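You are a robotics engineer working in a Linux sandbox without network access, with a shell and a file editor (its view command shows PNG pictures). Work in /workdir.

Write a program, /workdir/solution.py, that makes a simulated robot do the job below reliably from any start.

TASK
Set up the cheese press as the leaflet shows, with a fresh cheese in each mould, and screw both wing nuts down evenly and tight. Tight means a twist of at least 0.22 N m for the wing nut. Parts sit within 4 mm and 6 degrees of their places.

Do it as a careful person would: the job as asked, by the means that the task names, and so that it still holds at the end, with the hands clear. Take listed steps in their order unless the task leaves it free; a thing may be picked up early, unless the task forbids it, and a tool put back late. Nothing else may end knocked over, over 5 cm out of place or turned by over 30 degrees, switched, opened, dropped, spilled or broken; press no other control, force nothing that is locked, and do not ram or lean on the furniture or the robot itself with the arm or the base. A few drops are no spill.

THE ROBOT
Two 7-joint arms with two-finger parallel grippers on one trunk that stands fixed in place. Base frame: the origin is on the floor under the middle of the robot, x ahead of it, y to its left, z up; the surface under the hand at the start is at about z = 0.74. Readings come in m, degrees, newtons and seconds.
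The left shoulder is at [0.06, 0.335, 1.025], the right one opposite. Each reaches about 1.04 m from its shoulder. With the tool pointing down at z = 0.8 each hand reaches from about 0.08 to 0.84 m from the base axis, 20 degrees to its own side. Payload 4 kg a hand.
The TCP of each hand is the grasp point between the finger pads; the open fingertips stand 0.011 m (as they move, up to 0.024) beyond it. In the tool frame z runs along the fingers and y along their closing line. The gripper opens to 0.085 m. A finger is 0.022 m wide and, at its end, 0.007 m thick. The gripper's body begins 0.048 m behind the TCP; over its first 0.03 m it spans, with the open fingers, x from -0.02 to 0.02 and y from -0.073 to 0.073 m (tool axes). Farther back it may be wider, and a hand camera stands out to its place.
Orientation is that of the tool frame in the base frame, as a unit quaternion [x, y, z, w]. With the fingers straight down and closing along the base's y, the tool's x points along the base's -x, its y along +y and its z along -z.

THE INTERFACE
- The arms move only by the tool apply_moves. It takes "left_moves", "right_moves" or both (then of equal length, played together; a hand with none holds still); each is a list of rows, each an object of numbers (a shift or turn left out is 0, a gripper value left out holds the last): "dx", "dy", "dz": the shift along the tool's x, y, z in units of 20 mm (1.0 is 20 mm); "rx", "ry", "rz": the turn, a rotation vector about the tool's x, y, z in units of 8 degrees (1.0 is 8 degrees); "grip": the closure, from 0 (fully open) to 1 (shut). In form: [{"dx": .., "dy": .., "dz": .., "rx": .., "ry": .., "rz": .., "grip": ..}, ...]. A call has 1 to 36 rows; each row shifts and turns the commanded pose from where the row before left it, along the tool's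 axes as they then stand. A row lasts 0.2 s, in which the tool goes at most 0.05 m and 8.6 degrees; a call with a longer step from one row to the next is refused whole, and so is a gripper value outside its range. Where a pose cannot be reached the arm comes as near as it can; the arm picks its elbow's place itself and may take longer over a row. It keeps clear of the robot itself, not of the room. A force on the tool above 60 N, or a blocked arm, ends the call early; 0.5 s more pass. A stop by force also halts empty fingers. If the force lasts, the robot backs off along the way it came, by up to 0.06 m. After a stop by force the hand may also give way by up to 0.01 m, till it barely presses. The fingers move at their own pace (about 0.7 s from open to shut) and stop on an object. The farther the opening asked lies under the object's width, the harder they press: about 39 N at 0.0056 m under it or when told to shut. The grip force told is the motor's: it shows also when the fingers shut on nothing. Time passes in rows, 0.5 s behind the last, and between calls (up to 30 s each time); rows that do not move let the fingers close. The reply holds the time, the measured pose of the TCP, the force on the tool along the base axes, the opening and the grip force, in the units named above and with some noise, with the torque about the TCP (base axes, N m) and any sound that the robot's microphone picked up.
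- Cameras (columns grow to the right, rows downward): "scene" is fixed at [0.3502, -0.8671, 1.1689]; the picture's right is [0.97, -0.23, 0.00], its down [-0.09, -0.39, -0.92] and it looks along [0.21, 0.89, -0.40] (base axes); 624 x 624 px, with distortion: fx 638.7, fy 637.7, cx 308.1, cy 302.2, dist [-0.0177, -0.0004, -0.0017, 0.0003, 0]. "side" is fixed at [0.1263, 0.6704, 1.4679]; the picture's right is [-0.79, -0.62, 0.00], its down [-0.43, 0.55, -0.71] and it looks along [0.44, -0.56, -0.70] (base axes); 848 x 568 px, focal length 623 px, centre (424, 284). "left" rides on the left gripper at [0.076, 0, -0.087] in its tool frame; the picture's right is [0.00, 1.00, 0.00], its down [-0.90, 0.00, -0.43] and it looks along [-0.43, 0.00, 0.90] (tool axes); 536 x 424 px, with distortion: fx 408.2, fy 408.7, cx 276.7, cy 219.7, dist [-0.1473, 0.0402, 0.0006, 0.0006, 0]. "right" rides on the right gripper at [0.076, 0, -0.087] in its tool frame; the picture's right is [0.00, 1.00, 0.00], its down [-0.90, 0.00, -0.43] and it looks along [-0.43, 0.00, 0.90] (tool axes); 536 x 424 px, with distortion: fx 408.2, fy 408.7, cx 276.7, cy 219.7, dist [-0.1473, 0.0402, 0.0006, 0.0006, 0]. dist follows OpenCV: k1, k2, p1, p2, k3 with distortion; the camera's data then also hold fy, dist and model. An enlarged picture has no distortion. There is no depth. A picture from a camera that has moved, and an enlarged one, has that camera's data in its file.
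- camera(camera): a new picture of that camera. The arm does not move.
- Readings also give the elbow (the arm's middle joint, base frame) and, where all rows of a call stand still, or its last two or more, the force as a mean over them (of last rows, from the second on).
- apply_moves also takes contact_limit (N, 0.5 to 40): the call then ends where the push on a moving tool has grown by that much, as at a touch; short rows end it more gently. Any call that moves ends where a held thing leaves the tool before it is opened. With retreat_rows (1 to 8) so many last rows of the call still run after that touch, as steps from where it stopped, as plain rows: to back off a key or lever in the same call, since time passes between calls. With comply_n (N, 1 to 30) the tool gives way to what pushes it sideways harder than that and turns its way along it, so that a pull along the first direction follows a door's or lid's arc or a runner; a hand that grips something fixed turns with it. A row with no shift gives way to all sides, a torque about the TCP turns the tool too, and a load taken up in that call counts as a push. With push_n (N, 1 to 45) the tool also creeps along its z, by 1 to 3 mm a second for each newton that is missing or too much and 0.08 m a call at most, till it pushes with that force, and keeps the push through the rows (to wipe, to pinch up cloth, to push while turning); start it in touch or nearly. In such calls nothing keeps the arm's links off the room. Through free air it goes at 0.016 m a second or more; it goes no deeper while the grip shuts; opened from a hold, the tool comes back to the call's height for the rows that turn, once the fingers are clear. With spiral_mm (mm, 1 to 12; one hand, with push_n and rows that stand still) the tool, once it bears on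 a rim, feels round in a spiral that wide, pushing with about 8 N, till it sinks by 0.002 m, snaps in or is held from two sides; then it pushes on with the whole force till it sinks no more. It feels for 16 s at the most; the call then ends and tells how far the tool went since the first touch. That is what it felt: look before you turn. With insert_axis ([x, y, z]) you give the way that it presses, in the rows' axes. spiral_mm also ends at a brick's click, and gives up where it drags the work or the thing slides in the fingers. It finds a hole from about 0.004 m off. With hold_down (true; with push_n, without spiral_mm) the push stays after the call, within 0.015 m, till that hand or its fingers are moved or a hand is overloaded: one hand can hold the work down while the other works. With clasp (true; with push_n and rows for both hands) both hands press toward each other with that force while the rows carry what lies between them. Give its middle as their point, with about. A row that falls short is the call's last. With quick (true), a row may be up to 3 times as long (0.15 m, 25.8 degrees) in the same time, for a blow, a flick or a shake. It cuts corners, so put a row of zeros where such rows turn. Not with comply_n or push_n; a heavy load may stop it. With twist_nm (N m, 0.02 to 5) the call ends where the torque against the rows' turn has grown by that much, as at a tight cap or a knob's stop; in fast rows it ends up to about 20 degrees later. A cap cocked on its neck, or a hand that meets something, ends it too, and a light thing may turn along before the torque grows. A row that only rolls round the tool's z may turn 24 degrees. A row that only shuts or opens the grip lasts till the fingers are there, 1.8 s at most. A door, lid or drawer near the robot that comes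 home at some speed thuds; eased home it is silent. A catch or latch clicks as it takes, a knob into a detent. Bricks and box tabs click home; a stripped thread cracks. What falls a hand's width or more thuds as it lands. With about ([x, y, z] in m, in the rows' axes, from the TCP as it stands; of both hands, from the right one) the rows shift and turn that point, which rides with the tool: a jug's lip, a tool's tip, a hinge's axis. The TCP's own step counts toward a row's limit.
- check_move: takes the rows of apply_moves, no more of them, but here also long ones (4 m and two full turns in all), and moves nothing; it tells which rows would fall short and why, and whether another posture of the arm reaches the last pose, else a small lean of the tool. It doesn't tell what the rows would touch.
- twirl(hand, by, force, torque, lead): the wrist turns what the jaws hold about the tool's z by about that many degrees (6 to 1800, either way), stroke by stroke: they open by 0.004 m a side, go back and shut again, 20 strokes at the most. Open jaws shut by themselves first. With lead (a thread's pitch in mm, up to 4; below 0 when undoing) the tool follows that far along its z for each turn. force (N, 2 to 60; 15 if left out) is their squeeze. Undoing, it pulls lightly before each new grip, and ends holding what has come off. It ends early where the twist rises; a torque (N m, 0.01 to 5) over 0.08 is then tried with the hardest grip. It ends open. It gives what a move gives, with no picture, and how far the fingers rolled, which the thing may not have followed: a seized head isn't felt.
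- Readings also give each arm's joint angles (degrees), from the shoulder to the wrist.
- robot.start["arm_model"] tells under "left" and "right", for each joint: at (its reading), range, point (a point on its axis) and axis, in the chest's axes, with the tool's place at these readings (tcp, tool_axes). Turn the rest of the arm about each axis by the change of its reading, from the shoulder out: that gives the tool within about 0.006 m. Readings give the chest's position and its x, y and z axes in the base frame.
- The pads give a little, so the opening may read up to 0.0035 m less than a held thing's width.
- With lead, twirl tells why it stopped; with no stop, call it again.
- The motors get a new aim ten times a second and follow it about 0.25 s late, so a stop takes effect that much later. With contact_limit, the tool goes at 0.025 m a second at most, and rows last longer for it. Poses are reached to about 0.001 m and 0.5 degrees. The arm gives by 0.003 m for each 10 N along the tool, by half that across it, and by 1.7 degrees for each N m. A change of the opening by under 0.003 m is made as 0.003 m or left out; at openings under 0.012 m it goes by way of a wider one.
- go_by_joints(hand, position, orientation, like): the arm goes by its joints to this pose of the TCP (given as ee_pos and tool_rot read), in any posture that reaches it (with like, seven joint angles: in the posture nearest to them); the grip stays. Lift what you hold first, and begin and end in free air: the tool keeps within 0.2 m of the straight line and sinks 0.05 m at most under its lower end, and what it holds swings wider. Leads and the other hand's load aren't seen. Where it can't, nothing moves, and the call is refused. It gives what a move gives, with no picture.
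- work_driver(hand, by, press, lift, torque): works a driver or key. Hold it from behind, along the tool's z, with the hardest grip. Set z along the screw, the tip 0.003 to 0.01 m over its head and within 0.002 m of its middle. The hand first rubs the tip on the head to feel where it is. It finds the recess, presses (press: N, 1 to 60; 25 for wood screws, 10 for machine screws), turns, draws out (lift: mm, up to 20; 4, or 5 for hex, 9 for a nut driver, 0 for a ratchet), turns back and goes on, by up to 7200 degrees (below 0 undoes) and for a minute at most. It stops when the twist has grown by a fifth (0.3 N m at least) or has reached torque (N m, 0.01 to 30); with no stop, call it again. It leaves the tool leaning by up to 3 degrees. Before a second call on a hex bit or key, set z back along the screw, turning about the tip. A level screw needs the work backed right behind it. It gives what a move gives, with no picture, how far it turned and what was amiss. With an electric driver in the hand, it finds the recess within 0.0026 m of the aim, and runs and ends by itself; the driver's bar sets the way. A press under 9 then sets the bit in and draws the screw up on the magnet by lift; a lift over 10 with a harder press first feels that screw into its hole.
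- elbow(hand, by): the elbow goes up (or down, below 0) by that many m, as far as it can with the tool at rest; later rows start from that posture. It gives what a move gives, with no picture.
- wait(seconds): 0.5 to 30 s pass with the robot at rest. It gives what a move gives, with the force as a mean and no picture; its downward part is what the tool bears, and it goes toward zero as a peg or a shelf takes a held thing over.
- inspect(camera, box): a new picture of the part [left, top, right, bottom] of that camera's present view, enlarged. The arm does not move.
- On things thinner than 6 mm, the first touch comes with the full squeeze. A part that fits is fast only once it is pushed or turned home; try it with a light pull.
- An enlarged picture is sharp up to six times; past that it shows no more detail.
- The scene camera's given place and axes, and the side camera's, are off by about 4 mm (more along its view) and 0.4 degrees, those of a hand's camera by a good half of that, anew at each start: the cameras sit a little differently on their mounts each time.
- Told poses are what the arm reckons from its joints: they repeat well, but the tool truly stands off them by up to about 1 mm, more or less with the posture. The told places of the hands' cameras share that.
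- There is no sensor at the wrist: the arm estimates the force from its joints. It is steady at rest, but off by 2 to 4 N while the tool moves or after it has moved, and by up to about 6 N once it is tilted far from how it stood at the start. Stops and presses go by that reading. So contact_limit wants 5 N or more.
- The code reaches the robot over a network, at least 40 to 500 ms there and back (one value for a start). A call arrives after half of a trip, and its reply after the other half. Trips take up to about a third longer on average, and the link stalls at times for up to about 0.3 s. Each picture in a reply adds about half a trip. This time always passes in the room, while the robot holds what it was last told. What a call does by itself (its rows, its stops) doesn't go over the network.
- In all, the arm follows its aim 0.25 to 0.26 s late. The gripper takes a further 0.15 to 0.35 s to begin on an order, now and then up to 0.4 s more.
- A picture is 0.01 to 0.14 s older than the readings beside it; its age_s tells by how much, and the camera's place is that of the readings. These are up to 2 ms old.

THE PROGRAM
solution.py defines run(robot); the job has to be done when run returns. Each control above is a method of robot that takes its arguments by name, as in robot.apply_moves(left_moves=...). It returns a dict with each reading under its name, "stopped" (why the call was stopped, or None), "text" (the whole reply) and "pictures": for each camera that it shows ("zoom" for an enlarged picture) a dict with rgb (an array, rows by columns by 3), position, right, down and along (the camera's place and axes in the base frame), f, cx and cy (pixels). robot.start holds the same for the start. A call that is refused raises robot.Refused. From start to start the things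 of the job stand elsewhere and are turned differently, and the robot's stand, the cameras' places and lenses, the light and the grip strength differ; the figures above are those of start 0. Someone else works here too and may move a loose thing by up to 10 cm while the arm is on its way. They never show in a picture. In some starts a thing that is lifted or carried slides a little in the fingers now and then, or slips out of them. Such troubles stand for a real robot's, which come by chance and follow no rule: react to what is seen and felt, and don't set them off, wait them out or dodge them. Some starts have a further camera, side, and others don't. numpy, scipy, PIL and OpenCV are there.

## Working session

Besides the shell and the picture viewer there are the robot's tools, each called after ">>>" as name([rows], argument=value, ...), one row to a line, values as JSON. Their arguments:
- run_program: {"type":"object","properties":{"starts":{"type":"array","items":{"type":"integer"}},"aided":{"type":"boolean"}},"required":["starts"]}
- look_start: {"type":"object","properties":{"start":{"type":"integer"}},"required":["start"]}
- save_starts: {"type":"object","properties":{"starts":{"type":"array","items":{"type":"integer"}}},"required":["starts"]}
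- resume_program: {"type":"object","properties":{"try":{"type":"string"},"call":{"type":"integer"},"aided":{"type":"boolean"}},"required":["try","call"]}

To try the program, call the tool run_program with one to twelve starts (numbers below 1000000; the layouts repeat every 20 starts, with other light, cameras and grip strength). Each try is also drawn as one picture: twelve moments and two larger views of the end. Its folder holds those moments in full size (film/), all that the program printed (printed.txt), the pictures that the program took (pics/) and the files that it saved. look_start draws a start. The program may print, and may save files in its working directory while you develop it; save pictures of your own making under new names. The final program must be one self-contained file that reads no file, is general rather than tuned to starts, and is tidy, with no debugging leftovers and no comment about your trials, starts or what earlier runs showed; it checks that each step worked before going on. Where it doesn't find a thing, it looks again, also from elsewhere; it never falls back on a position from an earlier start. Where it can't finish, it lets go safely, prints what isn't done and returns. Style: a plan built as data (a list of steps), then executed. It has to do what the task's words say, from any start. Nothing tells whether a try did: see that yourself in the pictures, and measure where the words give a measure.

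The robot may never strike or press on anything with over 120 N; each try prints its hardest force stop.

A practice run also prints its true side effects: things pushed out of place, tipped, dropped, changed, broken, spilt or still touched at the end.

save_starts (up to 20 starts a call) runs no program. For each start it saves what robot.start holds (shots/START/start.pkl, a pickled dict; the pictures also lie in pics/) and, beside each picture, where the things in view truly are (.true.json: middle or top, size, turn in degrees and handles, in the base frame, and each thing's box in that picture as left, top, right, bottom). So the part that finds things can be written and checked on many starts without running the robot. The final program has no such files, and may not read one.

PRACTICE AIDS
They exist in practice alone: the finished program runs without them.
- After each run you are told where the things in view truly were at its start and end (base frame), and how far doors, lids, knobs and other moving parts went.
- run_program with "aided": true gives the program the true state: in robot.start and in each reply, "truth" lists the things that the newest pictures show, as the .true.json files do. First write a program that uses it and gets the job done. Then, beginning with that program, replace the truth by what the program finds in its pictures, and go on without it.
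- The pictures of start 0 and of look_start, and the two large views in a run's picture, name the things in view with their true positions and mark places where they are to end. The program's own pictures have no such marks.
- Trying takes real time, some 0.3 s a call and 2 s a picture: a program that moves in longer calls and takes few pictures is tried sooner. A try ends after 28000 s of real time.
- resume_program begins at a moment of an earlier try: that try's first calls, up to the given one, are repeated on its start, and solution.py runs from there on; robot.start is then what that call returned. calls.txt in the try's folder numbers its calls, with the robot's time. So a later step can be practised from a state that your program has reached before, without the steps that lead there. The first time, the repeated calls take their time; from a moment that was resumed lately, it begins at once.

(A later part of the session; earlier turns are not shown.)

```bash
cd /workdir; cat src/h_job.py
```

```text
# -------------------------------------------------------------------------------------- the job

# Where a part belongs: on which side, at which place in which part's frame, and by which parts it is aimed.
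Seat = namedtuple("Seat", "kind side support at guides floors entry drop swing")

FORK, FORK_HEIGHT, FORK_PLAY, FORK_LEAD = 0.022, 0.007, 38.8, 12.0
WRIST_SWEEP = 135


class Job:
    """The steps of the job. After a Trouble, each can be taken up again from the state that it left."""

    def __init__(self, robot):
        self.pilot = Pilot(robot)
        self.room, self.hands = self.pilot.room, self.pilot.hands
        self.failures, self.misses = [], 0

    def planner(self, thing):
        return Planner(self.room, self.hands, thing, self.failures)

    def take_stock(self):
        for hand in self.hands:
            hand.rise(max(0, 1.09 - hand.aim.p[2]), 0.03)
            hand.calibrate()
        missing = self.pilot.search([thing for thing in self.room.things if not thing.pose])
        names = [thing.kind.name for thing in missing if thing.kind is not LEAFLET]
        if names:
            raise GiveUp("nowhere to be seen: " + ", ".join(names))
        self.room.add_rods()

    # ---- picking up

    def choose(self, seat):
        """The next carry toward the seat: of a part that is in the way, or else of the one that is easiest."""
        carries = [self.planner(thing).next_carry(self.goal_of(seat)) for thing in self.room.loose(seat.kind) if thing.pose]
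        if not any(carries):
            raise GiveUp(f"no hand can get at the {seat.kind.name}")
        return min(filter(None, carries), key=lambda carry: (carry.thing.last_seen is None, carry.cost))

    def pick_up(self, carry):
        """Takes the part, unless a close look shows it too far off for the grip that was planned."""
        hand, thing, grip, jaws = carry.hand, carry.thing, carry.grip, carry.grip.jaws
        rest, tool = thing.rest, carry.pick @ grip.tool
        self.failures.append(tool)
        vantage = self.pilot.vantage(hand, tool.shifted(APPROACH * Z), [thing], OVER_PARTS, jaws.opening)
        self.pilot.travel(hand, vantage, jaws.opening)
        if thing.awry:
            self.pilot.examine([hand.look()[0]], thing)
        else:
            self.pilot.locate([hand.look()[0]], thing, 0.007, 10)
        part = likest(thing.kind, thing.pose, carry.pick, rest)
        if thing.rest is not rest or norm(part.p - carry.pick.p) > 0.007 or norm(turn_of(part.R.T @ carry.pick.R)) > 9:
            self.failures.pop()
            return False
        tool = part @ grip.tool
        self.pilot.come_over(hand, tool)
        if hand.feel(tool, 8) > 0.002:
            raise Trouble(f"the fingers met something on their way to the {thing.kind.name}")
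        if not hand.grasp(jaws):
            width = hand.opening
            hand.open_to(jaws.opening)
            if width < jaws.width / 2:
                raise Missing(thing)
            raise Trouble(f"the fingers shut to {width / MM:.1f} mm on the {thing.kind.name}")
        hand.load = Load(thing, grip, grip.tool.inverse().shifted(hand.pose.local(tool.p) * (1, 0, 1)))
        thing.lose()
        self.failures.pop()
        hand.rise(APPROACH)
        return True

    # ---- putting down

    def goal_of(self, seat):
        support = self.room.part(seat.support, seat.side).pose
        return Goal(support @ Pose(seat.at), UPRIGHT, seat.entry, seat.drop, seat.swing, True)

    def line_up(self, hand, goal, seat):
        """Looks at the part and its seat together, from above each of the seat's floors, and corrects the goal."""
        turn, views = self.goal_of(seat).pose.inverse() @ goal.pose, []
        for floor in seat.floors:
            hover = resting_pose(goal, hand.load.pose).shifted((goal.entry + HOVER) * Z)
            guides = [self.room.nearest(kind, hover.p) for kind in seat.guides]
            self.pilot.travel(hand, self.pilot.vantage(hand, hover, guides, floor))
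            view, tool = hand.look()
            if not self.pilot.check_hold(hand, view, tool):
                raise Trouble(f"the {seat.kind.name} is not made out between the fingers")
            views.append(view)
            for guide in guides:
                self.pilot.locate(views, guide)
            goal = goal._replace(pose=self.goal_of(seat).pose @ turn)
        return goal

    def nudged(self, pose, hand):
        """After a miss, the aim is varied a little; the crossbar's about the rod that the camera sees."""
        if self.misses == 1:
            return pose
        if hand.load.thing.kind is BAR and self.misses < 4:
            rod = self.room.nearest(ROD_END, hand.pose(hand.mount.p))
            return pose.turned(0.45 * (-1) ** self.misses * Z, rod.pose.p)
        return pose.shifted(0.001 * spin(Z, 120 * self.misses)[:, 0])

    def lower(self, hand, goal):
        """Feels the part down into place, and sees on the way that it has not caught on an edge."""
        kind, rest = hand.load.thing.kind, resting_pose(goal, hand.load.pose)
        self.pilot.come_over(hand, rest)
        stages = [(goal.entry - 0.007, 0.003), (0, 0.006)] if goal.entry > 0.015 else [(0, 0.003 if goal.fine else 0.006)]
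        for height, allowed in stages:
            if hand.feel(rest.shifted((height - 0.0006) * Z)) > 0.0022 and kind in (WASHER, NUT) and goal.fine:
                hand.wriggle()
                rod = self.room.nearest(ROD_END, goal.pose.p)
                self.room.place(rod, rod.pose.shifted(level(hand.pose(hand.load.pose.p) - rod.pose.p)))
            view, tool = hand.look()
            self.pilot.check_hold(hand, view, tool)
            above = ((tool @ hand.load.pose)(kind.shape.skin) - goal.pose(kind.shape.skin))[:, 2] - goal.drop - height
            if above.max() > allowed:
                raise Trouble(f"the {kind.name} stays {above.max() / MM:.1f} mm above its place")
            if kind is BAR and goal.fine and self.pilot.off_the_rods(view, tool @ hand.load.pose):
                raise Trouble("the crossbar is not on both rods")

    def let_go(self, hand, goal):
        thing, grip, held = hand.load
        pose = levelled(hand.pose @ held, goal.rest)
        thing.pose = pose.shifted((goal.pose.p[2] - pose.p[2]) * Z)
        thing.rest, hand.load = goal.rest, None
        hand.open_to(grip.jaws.release)
        hand.rise(0.03)
        return thing

    def set_down(self, hand, goal):
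        """Puts the held part on the table."""
        self.failures.append(resting_pose(goal, hand.load.pose))
        self.pilot.travel(hand, resting_pose(goal, hand.load.pose).shifted((OVER_PARTS - TABLE) * Z))
        self.pilot.check_hold(hand, *hand.look())
        self.lower(hand, goal)
        self.failures.pop()
        self.let_go(hand, goal)

    def seated(self, thing, seat):
        """Counts a loose part to the press if it sits in the seat."""
        place = self.goal_of(seat).pose
        if not thing.pose or norm(level(thing.pose.p - place.p)) > 0.0035:
            return False
        turn = wrap(thing.pose.yaw - place.yaw, thing.kind.period) if thing.kind.period and not seat.swing else 0
        if abs(thing.pose.p[2] - place.p[2]) > 0.003 or max(abs(turn), thing.pose.tilt) > 5:
            return False
        thing.pose = Pose.flat(*thing.pose.p[:2], place.p[2], likest(thing.kind, thing.pose, place).yaw)
        thing.rest, thing.awry = UPRIGHT, False
        self.room.add_to_press(thing)
        return True

    def confirm(self, hand, thing, seat):
        """Sees that the part which was let go sits in its place; if it seems not to, looks from another side too."""
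        self.pilot.travel(hand, self.pilot.vantage(hand, hand.aim, [thing], TABLE))
        views, expected = [hand.look()[0]], thing.pose
        with contextlib.suppress(Missing):
            self.pilot.examine(views, thing)
            if self.seated(thing, seat):
                return
        thing.pose, thing.rest, thing.awry = expected, UPRIGHT, False
        views.append(self.pilot.look_closely(thing, 130 if yaw_and_lean(hand.aim.R)[0] < 0 else 230))
        self.pilot.examine(views, thing)
        if not self.seated(thing, seat):
            raise Trouble(f"the {thing.kind.name} does not sit in its place")

    def fit_part(self, seat):
        """Brings a part to its seat, by way of the table if it has to be turned or to change hands."""
        for _ in range(10):
            hand = next((hand for hand in self.hands if hand.load), None)
            if hand:
                thing, grip, held = hand.load
                _, goal = self.planner(thing).best_goal(hand, grip, held, [self.goal_of(seat)])
                if not goal or self.misses >= 4:
                    goal = self.planner(thing).spot_for_load(hand)
            else:
                parts = self.room.loose(seat.kind)
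                if self.pilot.search([thing for thing in parts if not thing.pose]):
                    raise GiveUp(f"a {seat.kind.name} is nowhere to be seen")
                if any(self.seated(thing, seat) for thing in parts):
                    return
                carry = self.choose(seat)
                hand, goal, self.misses = carry.hand, carry.goal, 0
                if not self.pick_up(carry):
                    continue
            if not goal.fine:
                self.set_down(hand, goal)
                continue
            self.misses += 1
            goal = self.line_up(hand, goal, seat)
            self.lower(hand, goal._replace(pose=self.nudged(goal.pose, hand)))
            if not seat.swing:
                return self.confirm(hand, self.let_go(hand, goal), seat)
            hand.screw_on(seat.swing)
            return self.room.add_to_press(self.let_go(hand, goal))
        raise Trouble(f"the {seat.kind.name} gets no nearer to its place")

    # ---- screwing down

    def fork_pose(self, hand, nut):
        """The nearly shut fingers astride the nut's wings, with room for a long turn of the wrist."""
        hub = nut.pose.p + (FORK_HEIGHT + 0.006) * Z
        poses = [hand.leaned(Pose(hub + (fingertip(FORK) - 0.006) * Z, pointing(nut.pose.yaw - FORK_LEAD + half)), hub)
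                 for half in (0, 180)]
        return max(poses, key=lambda pose: (hand.heading(pose) - WRIST_SWEEP) % 360)

    def stroke(self, nut, degrees, pace, twist):
        """Drives the nut round by at most so many degrees; gives the twist that stopped it, or else 0."""
        hand = min(self.hands, key=lambda hand: max(0.68, norm(hand.arm(self.fork_pose(hand, nut)))) + 0.001 * hand.parked)
        self.pilot.travel(hand, self.fork_pose(hand, nut).shifted(0.024 * Z), FORK)
        self.pilot.locate([hand.look()[0]], nut, 0.004, 25)
        fork = self.fork_pose(hand, nut)
        if hand.feel(fork) > 0.003:
            raise Trouble("the fingers do not get astride the wing nut")
        slack = FORK_PLAY - FORK_LEAD
        degrees = min(degrees, hand.heading(fork) + WRIST_SWEEP - slack)
        hand.play(hand.roll(slack - 6, 8))
        free = hand.torque[2]
        stopped = hand.play(hand.roll(degrees + 6, pace), twist_nm=twist)
        loaded = hand.torque[2]
        rolled = wrap(yaw_and_lean(fork.R)[0] - yaw_and_lean(hand.pose.R)[0] - 150) + 150
        turned = max(0, rolled - slack)
        nut.pose = nut.pose.turned(-turned * Z).shifted(-turned / 360 * THREAD_PITCH * Z)
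        eased = hand.roll(-12, 6)
        hand.play(eased + hand.way(eased[-1], eased[-1].shifted(0.024 * Z), step=0.012))
        return loaded - (free + hand.torque[2]) / 2 if stopped else 0.0

    def run_down(self, side):
        """Spins a nut down to just above its washer."""
        nut, height = self.room.part(NUT, side), self.room.part(WASHER, side).pose.p[2] + 0.0046
        while (degrees := (nut.pose.p[2] - height) / THREAD_PITCH * 360) > 30:
            if self.stroke(nut, degrees, 20, 0.6):
                raise Trouble("the wing nut met a twist on its way down")

    def tighten(self, degrees, pace, twist, times):
        """Gives the nuts short turns by turns, till each has so many times stood firm against most of the twist."""
        borne = {side: [] for side in BOTH}
        for _ in range(16):
            for side, twists in borne.items():
                twists.append(self.stroke(self.room.part(NUT, side), degrees, pace, twist))
            if all(sum(np.array(twists) > 0.6 * twist) >= times for twists in borne.values()):
                return print("twist at the nuts: " + ", ".join(f"{max(twists):.2f} N m" for twists in borne.values()))
        raise GiveUp("the wing nuts do not get tight")

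    def stand_clear(self):
        for hand in self.hands:
            self.pilot.park(hand)

    # ---- when something goes wrong

    def recover(self, trouble):
        """Backs off from the work, and forgets what has turned out wrong."""
        for hand in self.hands:
            if hand.load and isinstance(trouble, Slipped):
                thing, grip, held = hand.load
                thing.lose((hand.pose @ held).p)
                hand.load = None
                hand.open_to(grip.jaws.opening)
            if not hand.parked and not isinstance(trouble, Missing):
                hand.rise(0.04)
        if isinstance(trouble, Missing) and trouble.thing.fitted:
            self.pilot.find_press()
        elif isinstance(trouble, Missing):
            trouble.thing.lose()

    def perform(self, step, setbacks):
        trouble = None
        for _ in range(TRIES):
            try:
                if trouble:
                    self.recover(trouble)
                return step.action(self, *step.details)
            except setbacks as setback:
                trouble = setback
                print(f"{step.words}: {trouble}")
        raise GiveUp(f"it went wrong {TRIES} times")

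    def put_load_down(self):
        for hand in self.hands:
            if hand.load:
                self.set_down(hand, self.planner(hand.load.thing).spot_for_load(hand))
        self.stand_clear()


# ------------------------------------------------------------------------------------- the plan

Step = namedtuple("Step", "words action details")

TRIES = 12
SIDES = {-1: "right ", 0: "", 1: "left "}


def fittings(kind, sides, support, x, z, entry, guides=None, floors=(TABLE,), drop=0, swing=0):
    """The steps that fit a part on each side, with the lengths in millimetres."""
    return [Step(f"fit the {SIDES[side]}{kind.name}", Job.fit_part, [
        Seat(kind, side, support, (side * x * MM, 0, z * MM), guides or [support], floors, entry * MM, drop * MM, swing)])
        for side in sides]


MIDDLE, BOTH = (0,), (-1, 1)
PLAN = [
    Step("find the parts", Job.take_stock, []),
    *fittings(PAN, MIDDLE, BASE, x=0, z=26, entry=8, floors=(OVER_PRESS, TABLE)),
    *fittings(BOARD, MIDDLE, PAN, x=0, z=4, entry=16),
    *fittings(MOULD, BOTH, BOARD, x=46, z=8, entry=5),
    *fittings(CHEESE, BOTH, MOULD, x=0, z=0, entry=27, drop=23),
    *fittings(FOLLOWER, BOTH, MOULD, x=0, z=44, entry=6),
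    *fittings(PUSHER, BOTH, FOLLOWER, x=0, z=12, entry=19),
    *fittings(BAR, MIDDLE, BASE, x=0, z=124, entry=34, guides=[BASE, ROD_END]),
    *fittings(WASHER, BOTH, ROD_END, x=0, z=-14, entry=8, drop=6, guides=[BAR, ROD_END]),
    *fittings(NUT, BOTH, ROD_END, x=0, z=-3.4, entry=4, swing=120, guides=[WASHER, ROD_END]),
    *[Step(f"run the {SIDES[side]}wing nut down", Job.run_down, [side]) for side in BOTH],
    Step("draw both nuts snug", Job.tighten, [100, 3, 0.35, 1]),
    Step("tighten both nuts", Job.tighten, [40, 1.2, 0.62, 2]),
    Step("take the hands away", Job.stand_clear, []),
]


def run(robot):
    job, setbacks = Job(robot), (Trouble, robot.Refused)
    for number, step in enumerate(PLAN):
        try:
            job.perform(step, setbacks)
        except GiveUp as reason:
            print(f"Giving up: {reason}. Not done: " + "; ".join(left.words for left in PLAN[number:]))
            with contextlib.suppress(GiveUp):
                job.perform(Step("let go", Job.put_load_down, []), setbacks)
            return
    print("The press is set up and both wing nuts are tight.")
```

```bash
cd /workdir; for s in 4 11 14; do echo "== $s"; ls runs/033_start$s | tr '\n' ' '; echo; cut -c1-220 runs/033_start$s/log.txt | tail -32; done
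```

```text
== 4
calls.txt choose_70.pkl film film.png fits.pkl log.txt pics printed.txt solution.py state_28.pkl state_56.pkl stray_101.pkl stray_123.pkl stray_145.pkl stray_167.pkl stray_93.pkl stray_97.pkl 
66 158s    #20 check_hold wing nut q 0.85 seen 0.48 doubt 0.53 dist 116 moved (-0.3 0.1 0.4) (0.0 -0.8 -0.5) err(0.6 0.6 0.6) dyaw 0.4 tilt 90.6/91
66 158s    #20 check_hold wing nut q 0.85 seen 0.48 doubt 0.66 dist 116 moved (-0.2 0.0 0.6) (-0.2 -1.2 -0.5) err(0.7 0.5 0.7) dyaw 0.4 tilt 91.1/91
67 162s    feel off (-0.8 -0.7 0.8) rot (0.1 -0.3 -0.0) F [0.6 0.2 1.6]
68 162s    #21 check_hold wing nut q 0.84 seen 0.48 doubt 0.53 dist 115 moved (0.3 -0.1 0.4) (-0.3 -0.3 0.1) err(1.0 -0.1 0.5) dyaw 0.1 tilt 90.6/91
68 162s    #21 check_hold wing nut q 0.85 seen 0.48 doubt 0.67 dist 115 moved (0.5 -0.3 0.7) (-0.5 -0.6 0.0) err(1.3 -0.2 0.8) dyaw 0.1 tilt 90.9/91
70 166s  pick wing nut right cost 13.5 (399 -248 762) yaw -30 lean 0 -> (430 -147 766) yaw 90 lean 62 table
72 173s    #22 locate wing nut q 0.78 seen 0.70 doubt 0.28 dist 184 moved (-1.8 -2.8 0.0) (13.5 -7.8 -0.1) err(-0.6 -0.3 0.0) dyaw -0.1 tilt 90.0/90
72 173s    #22 locate wing nut q 0.55 seen 0.46 doubt 0.25 dist 180 moved (-1.6 -4.8 0.0) (-0.0 0.0 -7.2) err(0.4 -1.3 -1.7) dyaw -7.1 tilt 119.5/90
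73 178s    feel off (-0.5 -0.1 -0.3) rot (0.1 0.1 -0.0) F [ 0.8 -0.1 -1.2]
75 181s    grasp True 0.0469 [ 0.6 -0.2  1.9] [(90, [0.733, 0.764])]
76 183s    held 0.0469 40.0
79 192s    #23 check_hold wing nut q 0.70 seen 0.60 doubt 0.61 dist 137 moved (-0.2 -0.4 -0.5) (-0.8 5.7 -11.6) err(1.0 0.9 0.6) dyaw 2.6 tilt 27.5/28
79 192s    #23 check_hold wing nut q 0.77 seen 0.61 doubt 0.71 dist 137 moved (-0.4 -0.5 -0.9) (-1.1 8.2 -13.2) err(1.1 0.7 0.1) dyaw 1.0 tilt 27.4/28
80 198s    feel off (-0.3 -0.7 0.2) rot (0.1 -0.1 -0.3) F [0.1 0.4 2.2]
81 198s    #24 check_hold wing nut q 0.76 seen 0.63 doubt 0.55 dist 138 moved (-0.2 0.2 0.4) (0.0 0.4 -0.3) err(1.0 1.3 1.0) dyaw 0.5 tilt 28.2/29
81 198s    #24 check_hold wing nut q 0.76 seen 0.63 doubt 0.70 dist 138 moved (-0.3 0.4 0.9) (-0.1 0.9 -0.5) err(0.9 1.5 1.5) dyaw 0.3 tilt 28.0/29
83 201s  pick wing nut left cost 0.4 (430 -150 766) yaw 89 lean 0 -> (555 263 921) yaw -136 lean 0 fine
86 211s    #25 locate wing nut q 0.12 seen 0.69 doubt 0.54 dist 180 moved (2.9 -5.0 0.0) (0.0 0.0 0.5) err(-50.5 22.6 0.5) dyaw 2.0 tilt 0.0/0
86 211s    #25 locate wing nut q 0.11 seen 0.67 doubt 0.55 dist 180 moved (2.9 -13.5 0.0) (0.0 0.0 2.7) err(-50.5 14.0 0.5) dyaw 4.2 tilt 0.0/0
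86 211s TROUBLE Missing the wing nut is not where it was
93 225s  stray 3 wing nut truly (483 -178 751) tilt 0 | 0.44 e3 t0 | 0.30 e183 t90 | 0.29 e187 t119 cpu 7
97 242s  stray 2 wing nut truly (483 -178 751) tilt 0 | 0.30 e2 t0a | 0.21 e57 t90 | 0.20 e67 t101a cpu 6
101 259s  stray 2 wing nut truly (483 -178 751) tilt 0 | 0.19 e193 t90 | 0.19 e192 t119 | 0.16 e191 t95a cpu 5
119 299s  stock
119 299s  stray 8 wing nut truly (483 -178 751) tilt 0 | 0.30 e3 t0 | 0.15 e713 t119 | 0.13 e427 t119 cpu 9
123 318s  stray 2 wing nut truly (483 -178 751) tilt 0 | 0.28 e1 t0 | 0.21 e59 t119 | 0.21 e66 t101a cpu 7
141 357s  stock
141 357s  stray 8 wing nut truly (483 -178 751) tilt 0 | 0.31 e3 t0 | 0.15 e413 t119 | 0.12 e234 t0 cpu 11
145 378s  stray 2 wing nut truly (483 -178 751) tilt 0 | 0.26 e1 t0 | 0.21 e59 t119 | 0.19 e53 t119 cpu 6
163 420s  stock
163 420s  stray 8 wing nut truly (483 -178 751) tilt 0 | 0.30 e2 t0 | 0.08 e738 t0 | 0.06 e143 t7a cpu 9
167 438s  stray 2 wing nut truly (483 -178 751) tilt 0 | 0.29 e1 t0 | 0.20 e59 t119 | 0.20 e53 t119 cpu 6
== 11
calls.txt film film.png fits.pkl log.txt pics printed.txt solution.py state_28.pkl state_56.pkl stray_118.pkl stray_140.pkl stray_70.pkl stray_74.pkl stray_96.pkl 
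38 108s    #14 check_hold wing nut q 0.81 seen 0.60 doubt 0.55 dist 140 moved (-0.1 0.0 0.1) (-0.1 0.3 -0.1) err(-0.0 0.7 -0.6) dyaw -0.1 tilt 28.2/29
38 108s    #14 check_hold wing nut q 0.81 seen 0.60 doubt 0.67 dist 140 moved (-0.2 0.1 0.2) (-0.2 0.4 -0.2) err(-0.1 0.8 -0.4) dyaw -0.2 tilt 28.3/29
40 112s  pick wing nut right cost 0.1 (655 -250 766) yaw 150 lean 0 -> (506 -52 921) yaw -89 lean 0 fine
42 117s    #15 locate wing nut q 0.84 seen 0.69 doubt 0.14 dist 186 moved (-4.6 2.9 0.0) (0.0 0.0 1.3) err(0.1 1.6 0.5) dyaw 0.2 tilt 0.0/0
43 122s    feel off (-0.1 0.9 -0.3) rot (0.0 0.1 -0.2) F [ 0.  -1.7  1.1]
45 126s    grasp True 0.0476 [ 0.2 -1.7  0.8] [(1, [0.74, 0.764])]
46 127s    held 0.0476 21.1
48 132s    #16 check_hold wing nut q 0.70 seen 0.61 doubt 0.55 dist 139 moved (-0.0 -0.8 -0.0) (-0.4 -0.1 -0.5) err(-1.1 1.1 -0.0) dyaw 0.0 tilt 0.5/1
48 132s    #16 check_hold wing nut q 0.70 seen 0.61 doubt 0.69 dist 139 moved (-0.0 -0.9 -0.1) (-0.6 -0.1 -0.5) err(-1.1 1.0 -0.1) dyaw 0.0 tilt 0.7/1
48 132s    #16 locate rod q 0.65 seen 2.02 doubt 0.25 dist 135 moved (-0.0 1.9 0.0) (0.0 0.0 0.0) err(-1.5 1.8 0.0)
50 137s    feel off (0.0 -0.2 1.8) rot (0.1 -0.1 -0.1) F [ 0.4 -2.   2.8]
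51 137s    #17 check_hold wing nut q 0.65 seen 0.61 doubt 0.57 dist 140 moved (0.2 -1.1 -0.5) (-2.1 -0.7 0.3) err(-0.0 0.7 0.1) dyaw -0.2 tilt 2.2/3
51 137s    #17 check_hold wing nut q 0.70 seen 0.61 doubt 0.74 dist 140 moved (0.2 -1.6 -0.8) (-3.4 -0.8 0.3) err(-0.1 0.5 -0.1) dyaw -0.2 tilt 3.5/3
56 148s DONE 1 fit the right wing nut cpu 47
56 148s  pick wing nut right cost 21.3 (537 -321 762) yaw -102 lean 0 -> (650 -3 762) yaw -150 lean 0 table
58 153s    #18 locate wing nut q 0.77 seen 0.56 doubt 0.43 dist 171 moved (-1.8 -0.4 0.0) (-0.2 -0.9 1.6) err(-0.6 1.0 0.0) dyaw 0.4 tilt 90.0/90
58 153s    #18 locate wing nut q 0.32 seen 0.56 doubt 0.26 dist 168 moved (-1.6 1.4 0.0) (0.0 0.0 6.8) err(0.4 2.8 -1.7) dyaw 5.6 tilt 119.5/90
59 158s    feel off (0.6 -0.2 -0.8) rot (0.2 0.1 -0.3) F [-0.8 -0.9  0.7]
61 162s    grasp True 0.048 [-1.6 -0.2  0.9] [(91, [0.74, 0.758])]
62 164s    stop stopped in row 4 (right hand): the held thing left the tool F [-0.1, -0.9, -0.4] Tz -0.14
62 164s TROUBLE Slipped the wing nut slipped out of the fingers
70 178s  stray 3 wing nut truly (539 -306 751) tilt 0 | 0.46 e2 t0 | 0.27 e171 t88a | 0.27 e16 t119 cpu 12
74 201s  stray 2 wing nut truly (539 -306 751) tilt 0 | 0.32 e1 t0a | 0.21 e71 t90 | 0.20 e73 t103a cpu 6
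92 243s  stock
92 243s  stray 8 wing nut truly (539 -306 751) tilt 0 | 0.31 e2 t0 | 0.14 e360 t119 | 0.12 e309 t0 cpu 12
96 266s  stray 2 wing nut truly (539 -306 751) tilt 0 | 0.36 e1 t0 | 0.19 e69 t89a | 0.18 e70 t100a cpu 5
114 307s  stock
114 307s  stray 8 wing nut truly (539 -306 751) tilt 0 | 0.33 e3 t0 | 0.15 e342 t119 | 0.10 e379 t0 cpu 13
118 332s  stray 2 wing nut truly (539 -306 751) tilt 0 | 0.32 e1 t0 | 0.19 e5 t119 | 0.18 e66 t86a cpu 6
136 376s  stock
136 376s  stray 8 wing nut truly (539 -306 751) tilt 0 | 0.34 e2 t0 | 0.09 e234 t0 | 0.00 e869 t0 cpu 12
140 398s  stray 2 wing nut truly (539 -306 751) tilt 0 | 0.34 e1 t0 | 0.20 e69 t90 | 0.19 e4 t119 cpu 6
== 14
calls.txt choose_44.pkl choose_56.pkl film film.png fits.pkl log.txt pics printed.txt solution.py state_28.pkl stray_102.pkl stray_124.pkl stray_40.pkl stray_44.pkl stray_76.pkl stray_80.pkl 
49 140s    grasp True 0.0159 [-0.3  1.2  3.8] [(93, [0.734, 0.764])]
50 141s    held 0.0159 40.3
52 144s    #19 check_hold wing nut q 0.71 seen 0.39 doubt 0.62 dist 132 moved (-1.0 -0.3 -0.3) (-0.0 -2.1 -2.1) err(-2.3 -0.9 -2.0) dyaw -0.3 tilt 90.2/89
52 144s    #19 check_hold wing nut q 0.72 seen 0.39 doubt 0.98 dist 132 moved (-1.3 -0.4 -0.9) (-0.0 -1.6 -2.2) err(-2.6 -0.9 -2.7) dyaw -0.4 tilt 90.2/89
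53 148s    feel off (-0.3 -0.2 -0.9) rot (0.3 0.1 0.1) F [0.5 1.3 0.1]
54 148s    #20 check_hold wing nut q 0.59 seen 0.39 doubt 0.63 dist 133 moved (0.1 -0.0 0.1) (0.0 -0.3 -0.4) err(-2.4 -0.4 -2.2) dyaw -0.3 tilt 90.4/89
54 148s    #20 check_hold wing nut q 0.59 seen 0.39 doubt 1.06 dist 133 moved (0.2 0.0 0.3) (0.0 -0.5 -0.3) err(-2.3 -0.4 -2.0) dyaw -0.2 tilt 90.4/89
56 151s  pick wing nut right cost 12.0 (480 -356 762) yaw 90 lean 0 -> (478 -347 766) yaw 120 lean 62 table
58 157s    #21 locate wing nut q 0.68 seen 0.66 doubt 0.34 dist 184 moved (-0.8 -0.9 0.0) (-0.1 -14.1 0.2) err(-2.0 -0.4 0.0) dyaw -1.0 tilt 90.0/90
58 157s    #21 locate wing nut q 0.53 seen 0.45 doubt 0.28 dist 180 moved (-2.7 0.2 0.0) (0.0 0.0 9.7) err(-2.4 0.9 -1.7) dyaw 8.4 tilt 119.5/90
59 162s    feel off (-0.4 0.1 -1.0) rot (0.1 0.1 -0.3) F [0.3 0.8 1.3]
61 165s    grasp True 0.0473 [1.3 0.3 3.5] [(90, [0.733, 0.764])]
62 166s    held 0.0467 40.1
64 170s    #22 check_hold wing nut q 0.64 seen 0.60 doubt 0.66 dist 138 moved (0.1 -0.2 -0.5) (1.5 -3.9 10.7) err(-1.8 -0.5 1.4) dyaw -3.0 tilt 27.2/28
64 170s    #22 check_hold wing nut q 0.79 seen 0.63 doubt 0.70 dist 138 moved (0.8 -0.5 -1.8) (2.1 -8.1 13.4) err(-1.6 -0.9 0.3) dyaw -0.1 tilt 25.9/28
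65 175s    feel off (0.6 -0.4 0.3) rot (-0.3 -0.0 -0.2) F [0.8 1.  2.6]
66 175s    #23 check_hold wing nut q 0.72 seen 0.63 doubt 0.56 dist 140 moved (0.0 0.5 0.5) (0.8 -0.4 0.6) err(-1.3 -0.5 1.0) dyaw -0.5 tilt 28.2/30
66 175s    #23 check_hold wing nut q 0.72 seen 0.63 doubt 0.72 dist 140 moved (0.1 0.8 1.1) (1.3 -0.7 0.8) err(-1.3 -0.2 1.5) dyaw -0.2 tilt 28.5/30
68 178s  pick wing nut right cost 0.1 (481 -350 766) yaw 120 lean 0 -> (613 -152 921) yaw -103 lean 0 fine
70 183s    #24 locate wing nut q 0.16 seen 0.69 doubt 0.34 dist 185 moved (3.2 1.0 0.0) (0.0 0.0 -5.5) err(11.9 -42.1 0.5) dyaw 50.9 tilt 0.0/0
70 183s    #24 locate wing nut q 0.17 seen 0.68 doubt 0.33 dist 185 moved (-5.6 17.4 0.0) (0.0 0.0 20.2) err(3.1 -25.7 0.5) dyaw 76.6 tilt 0.0/0
70 183s TROUBLE Missing the wing nut is not where it was
76 193s  stray 3 wing nut truly (472 -307 751) tilt 0 | 0.40 e3 t0 | 0.27 e148 t119 | 0.23 e149 t141a cpu 8
80 212s  stray 2 wing nut truly (472 -307 751) tilt 0 | 0.25 e2 t2a | 0.19 e5 t90 | 0.18 e13 t119 cpu 5
98 250s  stock
98 250s  stray 8 wing nut truly (472 -307 751) tilt 0 | 0.28 e3 t0 | 0.17 e374 t90 cpu 10
102 269s  stray 2 wing nut truly (472 -307 751) tilt 0 | 0.31 e2 t0a | 0.18 e5 t90 | 0.16 e11 t119 cpu 5
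120 307s  stock
120 307s  stray 8 wing nut truly (472 -307 751) tilt 0 | 0.27 e3 t0 | 0.14 e373 t90 cpu 9
124 325s  stray 2 wing nut truly (472 -307 751) tilt 0 | 0.31 e2 t0a | 0.18 e4 t90 | 0.16 e18 t119 cpu 5
142 362s  stock
142 362s  stray 8 wing nut truly (472 -307 751) tilt 0 | 0.25 e3 t0 cpu 12
```

```bash
cd /workdir; cat dev/build.py; cat dev/footer.py 2>/dev/null; ls dev; cat dev/x4.py; cat dev/pick.py
```

```text
import sys, glob, base64, zlib
src=''.join(open(f).read() for f in sorted(glob.glob('/workdir/src/*.py')))
a=dict(x.split('=') for x in sys.argv[1:] if '=' in x)
if 'final' not in sys.argv:
    resume={}
    for item in filter(None,a.get('resume','').split(',')):
        run,call=item.split(':'); line=[l for l in open(f'/workdir/runs/{run}/calls.txt') if l.split()[0]==call][0]
        resume[float(line.split()[1])]=(int(call),base64.b64encode(zlib.compress(open(f'/workdir/runs/{run}/state_{call}.pkl','rb').read())))
    src+='\n'+open('/workdir/dev/pick.py').read()+open('/workdir/dev/footer.py').read()+'_STOP=%s\n_RESUME=%r\n'%(a.get('stop',99),resume)
    if 'extra' in a: src+=open(a['extra']).read()
compile(src,'s','exec'); open('/workdir/solution.py','w').write(src)


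# ================= development footer =================
import sys as _sys, time as _time, traceback as _tb, os as _os
_NAME={BASE:'cheese press base',PAN:'whey pan',BOARD:'draining board',MOULD:'cheese mould',CHEESE:'fresh cheese',FOLLOWER:'follower',PUSHER:'pusher block',WASHER:'washer',BAR:'crossbar',NUT:'wing nut',ROD_END:'cheese press base'}
class _D: since=0; guard=170; n=-1; calls=0; truth=[]; clock=0; log=None; fits=None; pic=None
def _say(*a): print(_D.calls,'%.0fs'%_D.clock,*a,file=_D.log,flush=True)
def _f(v,k=1000,n=1): return '('+' '.join('%.*f'%(n,x*k) for x in np.atleast_1d(v))+')'
class _Robot:
    def __init__(s,r): s.r,s.start,s.Refused=r,r.start,r.Refused
    def __getattr__(s,name):
        def call(**kw):
            _D.calls+=1; _D.since+=1
            if _D.since>_D.guard: _say('GUARD'); print('GUARD'); raise _Stop
            try: r=getattr(s.r,name)(**kw)
            except s.Refused as e: _say('REFUSED',e); raise
            _D.clock=r.get('clock',_D.clock); _D.reply=r
            if 'truth' in r: _D.truth=r['truth']
            if r.get('pictures') and name!='apply_moves': k,p=list(r['pictures'].items())[0]; _D.n+=1; _D.pic=(_D.n,k,{a:b for a,b in p.items() if a!='rgb'})
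            if r.get('stopped'):
                h='left' if 'left_moves' in kw else 'right'; _say('   stop',r['stopped'][:95].replace('the force on the tool changed by as much as was asked','CONTACT').split(';')[0],'F',r[h+'_ft_force'],'Tz',r[h+'_ft_torque'][2])
            for k in r:
                if any(w in k for w in('sound','hear','micro')): _say('   SOUND',k,r[k])
            return r
        return call
def _err(kind,pose):
    T=[t for t in _D.truth if t['name']==_NAME.get(kind)]
    if not T: return '',None
    if kind is ROD_END:
        t=T[0]; c=min((Pose.flat(*t['centre'][:2],TABLE,t['yaw'])(np.array([s*ROD,0,ROD_TOP])) for s in(-1,1)),key=lambda c:norm(c-pose.p)); return 'err'+_f(pose.p-c),t
    c=pose(kind.shape.bounds.mean(0)); t=min(T,key=lambda t:norm(c-t['centre'])); yaw=bearing(pose.R[:,2])+90 if pose.tilt>60 else pose.yaw
    return 'err'+_f(c-t['centre'])+(' dyaw %.1f'%wrap(yaw-t['yaw'],180) if kind.period else '')+' tilt %.1f/%d'%(pose.tilt,t['tilt']),t
_fit=fit
def fit(views,shape,guess,free,screens=()):
    F=_fit(views,shape,guess,free,screens); who=_sys._getframe(1).f_code.co_name; kind=[k for k in _NAME if k.shape is shape]
    if who not in('take_stock','whereabouts'):
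        e,t=_err(kind[0],F.pose) if kind else ('',None)
        _say('  ','#%d'%_D.n,who,kind[0].name if kind else 'pads','q %.2f seen %.2f doubt %.2f dist %.0f'%(F.quality,F.seen,F.doubt*1000,norm(views[0].camera.p-guess.p)*1000),'moved',_f(F.pose.p-guess.p),_f(turn_of(F.pose.R@guess.R.T),1),e)
        _pk.dump(_dumps(dict(who=who,pic=_D.pic,camera=views[0].camera,vscreens=views[0].screens,shape=shape,guess=guess,free=free,screens=list(screens),fit=F,truth=t),globals()),_D.fits); _D.fits.flush()
    return F
def _wrap(cls,name,before=None,after=None):
    f=getattr(cls,name)
    def g(s,*a,**k):
        if before: before(s,*a,**k)
        r=f(s,*a,**k)
        if after: after(s,r,*a,**k)
        return r
    setattr(cls,name,g)
def _tool(t): y,l=yaw_and_lean(t.R); return '%s yaw %.0f lean %.0f'%(_f(t.p,1000,0),y,norm(l))
_wrap(Job,'pick_up',lambda s,c:_say(' pick',c.thing.kind.name,c.hand.name,'cost %.1f'%c.cost,_tool(c.pick@c.grip.tool),'->',_tool(resting_pose(c.goal,c.grip.tool.inverse())),'fine' if c.goal.fine else 'table'),lambda s,r,c:_say('   held' if r else '   replan',c.hand.opening,c.hand.squeeze))
_wrap(Hand,'feel',None,lambda s,r,g,*a:_say('   feel off',_f(s.pose.p-g.p),'rot',_f(turn_of(s.pose.R@g.R.T),1),'F',s.force))
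_wrap(Job,'stroke',None,lambda s,r,nut,*a:_say(' stroke y %.0f'%(nut.pose.p[1]*1000),_f(a,1),'z %.2f'%(nut.pose.p[2]*1000),'twist %.2f'%r,_err(NUT,nut.pose)[0]))
_wrap(Job,'recover',lambda s,t:_say('TROUBLE',type(t).__name__,t))
_wrap(Room,'take_stock',None,lambda s,r,views,wanted,*a:_say(' stock',*['%s:%s'%(t.kind.name[:6],_err(t.kind,t.pose)[0][3:].split(')')[0]+')' if t.pose else 'NONE') for t in wanted]))
def _save(job,r,step,*a):
    if step in PLAN:
        i=PLAN.index(step); _D.since=0; _D.guard=250 if i>14 else 170; _say('DONE',i,step.words,'cpu %.0f'%_time.process_time()); open('state_%d.pkl'%_D.calls,'wb').write(_dumps((i+1,job),globals(),{'robot':job.hands[0].robot}))
        if i>=_STOP: raise _Stop
class _Stop(Exception): pass
_wrap(Job,'perform',None,_save)
_run=run
def run(robot):
    global Job,PLAN
    np.set_printoptions(precision=1,suppress=True); _D.log=open('log.txt','w'); _D.fits=open('fits.pkl','wb'); robot=_Robot(robot)
    try:
        if _RESUME and robot.start['clock']>1:
            import zlib,base64; _D.calls,blob=_RESUME[min(_RESUME,key=lambda c:abs(c-robot.start['clock']))]; _D.truth=robot.start.get('truth',[])
            first,job=_loads(zlib.decompress(base64.b64decode(blob)),globals(),{'robot':robot}); setbacks=(Trouble,robot.Refused)
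            for step in PLAN[first:]: job.perform(step,setbacks)
        else: _run(robot)
    except _Stop: pass
    except Exception: _say(_tb.format_exc()); print(_tb.format_exc()[-900:])
_wrap(View,'__init__',lambda s,picture,*a:setattr(s,'picture',picture))
def _stray(s,r,views,thing,*a):
    T=[t for t in _D.truth if t['name']==_NAME.get(thing.kind) and not any(o.kind is thing.kind and o is not thing and norm(o.middle-t['centre'])<.012 for o in s.known())]; out=[]
    for f in r:
        c=f.pose(thing.kind.shape.middle)
        if len(out)<3 and all(norm(c-o[0])>.01 or abs(f.pose.tilt-o[1].pose.tilt)>20 for o in out): out.append((c,f))
    _say(' stray',len(views),thing.kind.name,'truly',*['%s tilt %d'%(_f(np.array(t['centre']),1000,0),t['tilt']) for t in T],*['| %.2f e%.0f t%d%s'%(f.merit,1000*min([norm(c-t['centre']) for t in T],default=-.001),f.pose.tilt,'a'*f.awry) for c,f in out],'cpu %.0f'%(_time.process_time()-_D.t0))
    if len(views)<5: open('stray_%d.pkl'%_D.calls,'wb').write(_dumps((s,thing,[(v.picture,v.camera,v.screens) for v in views],a,T),globals()))
_wrap(Room,'whereabouts',lambda *a:setattr(_D,'t0',_time.process_time()),_stray)
_wrap(Job,'choose',lambda s,seat:any(t.awry or t.last_seen is not None and t.rest.tilt for t in s.room.loose(seat.kind)) and open('choose_%d.pkl'%_D.calls,'wb').write(_dumps((s,seat),globals(),{'robot':s.hands[0].robot})))
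_wrap(Hand,'settle_on',lambda s,aim,limits:_say('   short:',_D.reply['text'][-300:].replace('\n',' ')) if norm(s.pose.p-aim.p)>.006 and not limits else None)
build.py
c1.py
chaos.py
e1.py
e10.py
e11.py
e12.py
e13.py
e14.py
e15.py
e16.py
e17.py
e2.py
e20.py
e20a.py
e3.py
e4.py
e5.py
e6.py
e7.py
e8.py
e9.py
fits.py
footer.py
g1.py
g2.py
g3.py
lib0.py
lib1.py
load.py
m1.png
m2.png
m3.png
mont.py
mounts.pkl
n2.py
n3.py
ortho.py
p1.py
pick.py
pv.py
q1.py
q2.py
qs.py
qt.py
s1.py
s2.py
sub.py
sv.py
t1.py
t2.py
t3.py
t4.py
t5.py
t6.py
t7.py
t8.py
v1.py
v2.py
vis.py
x1.py
x2.py
x3.py
x4.py

PLAN[1:]=fittings(NUT, BOTH, ROD_END, x=0, z=-3.4, entry=4, swing=120, guides=[ROD_END])
_wrap(Hand,'grasp',None,lambda s,r,j:_say('   grasp',r,s.opening,s.force,[(t['tilt'],t['foot_top_z']) for t in _D.truth if t['name']=='wing nut' and norm(t['centre']-s.pose.p)<.04]))
import pickle as _pk, io as _io
def _dumps(obj, G, extra={}):
    ids={id(v):('g',k) for k,v in G.items() if not k.startswith('_') and (isinstance(v,type) or type(v).__name__ in('Kind','Pose')) and (k.isupper() or isinstance(v,type))}
    ids.update({id(v.shape):('s',k) for k,v in G.items() if type(v).__name__=='Kind' and k.isupper()}); ids.update({id(v):('x',k) for k,v in extra.items()})
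    class P(_pk.Pickler):
        def persistent_id(s,o): return ids.get(id(o))
    f=_io.BytesIO(); P(f).dump(obj); return f.getvalue()
def _loads(data, G, extra={}):
    class U(_pk.Unpickler):
        def persistent_load(s,p): return G[p[1]] if p[0]=='g' else G[p[1]].shape if p[0]=='s' else extra.get(p[1])
    return U(_io.BytesIO(data)).load()
```

```bash
cd /workdir; cat dev/load.py; cat dev/s1.py; cat dev/pv.py; cat dev/sv.py; cat dev/sub.py; cat dev/chaos.py; cat dev/fits.py
```

```text
import glob, pickle, sys, time, json
exec(compile(''.join(open(f).read() for f in sorted(glob.glob('/workdir/src/*.py'))),'solution','exec'))
sys.path.insert(0,'/workdir/dev'); from mont import mont
np.set_printoptions(precision=2,suppress=True,linewidth=170)
KIND={'cheese press base':BASE,'whey pan':PAN,'draining board':BOARD,'cheese mould':MOULD,'fresh cheese':CHEESE,'follower':FOLLOWER,'pusher block':PUSHER,'washer':WASHER,'crossbar':BAR,'wing nut':NUT}
def truepose(t):
    P=Pose.flat(*t['centre'][:2],t['foot_top_z'][0],t['yaw'])
    if t['name']=='wing nut' and t['tilt']>45: return Pose.flat(*t['centre'][:2],TABLE,t['yaw']+180)@NUT_LYING
    return P
def draw(view,items,k=2,im=None):
    if im is None: im=cv2.resize(np.clip(view.rgb[:,:,::-1],0,255).astype(np.uint8),None,fx=k,fy=k,interpolation=cv2.INTER_CUBIC)
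    for shape,pose,col,*scr in items:
        t=Trace(view,shape,pose,freedom([X]),scr[0] if scr else ())
        for u,v in t.pixels: cv2.circle(im,(int(((u+.5)*k-.5)*16),int(((v+.5)*k-.5)*16)),14,col,-1,cv2.LINE_AA,4)
    return im
# offline find_stray on saved cases
exec(open('/workdir/dev/load.py').read()); exec(open('/workdir/dev/pick.py').read())
def case(f):
    Thing.mirages=[]
    room,thing,vs,a,T=_loads(open(f,'rb').read(),globals()); return room,thing,[View(*v) for v in vs],a,T
if __name__=='__main__':
  for f in sys.argv[1:]:
    room,thing,views,a,T=case(f); t0=time.process_time(); room.find_stray(views,thing,*a)
    c=thing.pose(thing.kind.shape.bounds.mean(0)) if thing.pose else None
    print(f[9:-4],thing.kind.name[:8],'|',*['%s t%d'%(np.round(np.array(t['centre'])*1000).astype(int),t['tilt']) for t in T],'|',*(('NONE',) if c is None else (np.round(c*1000).astype(int),'t%d'%thing.pose.tilt,'awry'*thing.awry,'ERR %.0f'%(1000*min([norm(c-t['centre']) for t in T],default=-.001)))),'%.0fs'%(time.process_time()-t0),flush=True)
# whole pictures by fit number:  pv.py run N N ...
exec(open('/workdir/dev/fits.py').read())
F=fits(sys.argv[1]); ims=[cv2.imread([d for d in F if d['n']==int(n)][0]['file']) for n in sys.argv[2:]]
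while len(ims)%3: ims.append(ims[0]*0)
cv2.imwrite('/workdir/dev/m1.png',np.vstack([np.hstack(ims[i:i+3]) for i in range(0,len(ims),3)]))
# montage of close looks after strays:  sv.py run:N ...
exec(open('/workdir/dev/fits.py').read())
ims=[]
for a in sys.argv[1:]:
    run,n=a.split(':'); F=[d for d in fits(run) if d['n']==int(n)]
    d=F[0]; print(a,d['who'],d['truth'])
    ims.append(np.hstack(crop(d,[(d['shape'],d['fit'].pose,(0,255,0))],half=90,k=2)))
while len(ims)%2: ims.append(ims[0]*0)
cv2.imwrite('/workdir/dev/m1.png',np.vstack([np.hstack(ims[i:i+2]) for i in range(0,len(ims),2)]))
def sub(path, old, new, count=1):
    path='/workdir/src/'+{'a':'a_geometry','b':'b_parts','c':'c_vision','d':'d_arm','e':'e_room','f':'f_planner','g':'g_pilot','h':'h_job'}[path]+'.py'
    s=open(path).read(); assert s.count(old)>=1, (path, old); assert count!=1 or s.count(old)==1, ('many',old); open(path,'w').write(s.replace(old,new))

def between(f,start,end,new):
    f='/workdir/src/'+[n for n in __import__('os').listdir('/workdir/src') if n.startswith(f+'_')][0]; a=open(f).read(); i=a.index(start); j=a.index(end,i); open(f,'w').write(a[:i]+new+a[j:])

# own deliberate drops, to practise the recovery
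import random as _rnd
_P=0.4; _KINDS=None
class _C: rng=None; armed=False; n=0
def _go(s,hand,goal,opening=None):
    if _C.rng is None: _C.rng=_rnd.Random(int(hand.robot.start['left_ee_pos'][0]*1e4)+int(hand.robot.start['pictures']['left']['rgb'].sum())%1000)
    far=norm(level(goal.p-hand.aim.p))>.08
    if hand.load and far and (not _KINDS or hand.load.thing.kind in _KINDS) and getattr(hand.load.thing,'drops',0)<1 and _C.rng.random()<_P:
        hand.load.thing.drops=1; _C.armed=True
    try: _go0(s,hand,goal,opening)
    finally: _C.armed=False
_go0=Pilot.go; Pilot.go=_go
_send0=Hand.send
def _send(s,rows,**k):
    if _C.armed and len(rows)>5:
        _C.armed=False; n=len(rows); i=int(n*_C.rng.uniform(.1,1) if _C.rng.random()<.5 else n*_C.rng.uniform(.5,.9)); i=max(0,min(i-2,n-1))
        rows=rows[:i+5]; rows[i]['grip']=float(1-min(FULL_OPENING,s.load.grip.jaws.width+.02)/FULL_OPENING); _say('DROP',s.load.thing.kind.name,'row',i,'of',n); _D.since-=25
        try: return _send0(s,rows,**k)
        finally: s.resync()
    return _send0(s,rows,**k)
Hand.send=_send
exec(open('/workdir/dev/load.py').read()); exec(open('/workdir/dev/pick.py').read())
from PIL import Image
def fits(run):
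    f=open(f'/workdir/runs/{run}/fits.pkl','rb'); out=[]
    files=[x for x in sorted(glob.glob(f'/workdir/runs/{run}/pics/*.png'),key=lambda x:int(x.split('/')[-1].split('_')[0])) if '/000_' not in x]
    metas=[json.load(open(x[:-4]+'.json')) for x in files]
    while True:
        try: d=_loads(pickle.load(f),globals())
        except EOFError: break
        d['n']=d['pic'][0]; d['run']=run; d['file']=next((x for x,j in zip(files,metas) if list(j['position'])==list(d['pic'][2]['position']) and j['age_s']==d['pic'][2]['age_s'] and list(j['along'])==list(d['pic'][2]['along'])),None)
        k=[k for k in list(KIND.values())+[ROD_END] if k.shape is d['shape']]; d['kind']=k[0] if k else None; out.append(d)
    return out
def viewof(d):
    pic=dict(d['pic'][2],rgb=np.array(Image.open(d['file']).convert('RGB')))
    return View(pic,d['camera'],d['vscreens'])
def crop(d,items,half=60,k=6,at=None,both=True):
    v=viewof(d); c=v.project(d['fit'].pose(d['shape'].bounds.mean(0)) if at is None else at).astype(int).clip(half,v.size-half)
    raw=np.array(Image.open(d['file']).convert('RGB'))[:,:,::-1]; raw=cv2.resize(raw,None,fx=k,fy=k,interpolation=cv2.INTER_CUBIC)
    im=draw(v,items,k,raw.copy()); s=np.s_[(c[1]-half)*k:(c[1]+half)*k,(c[0]-half)*k:(c[0]+half)*k]
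    return [raw[s],im[s]] if both else [im[s]]
```

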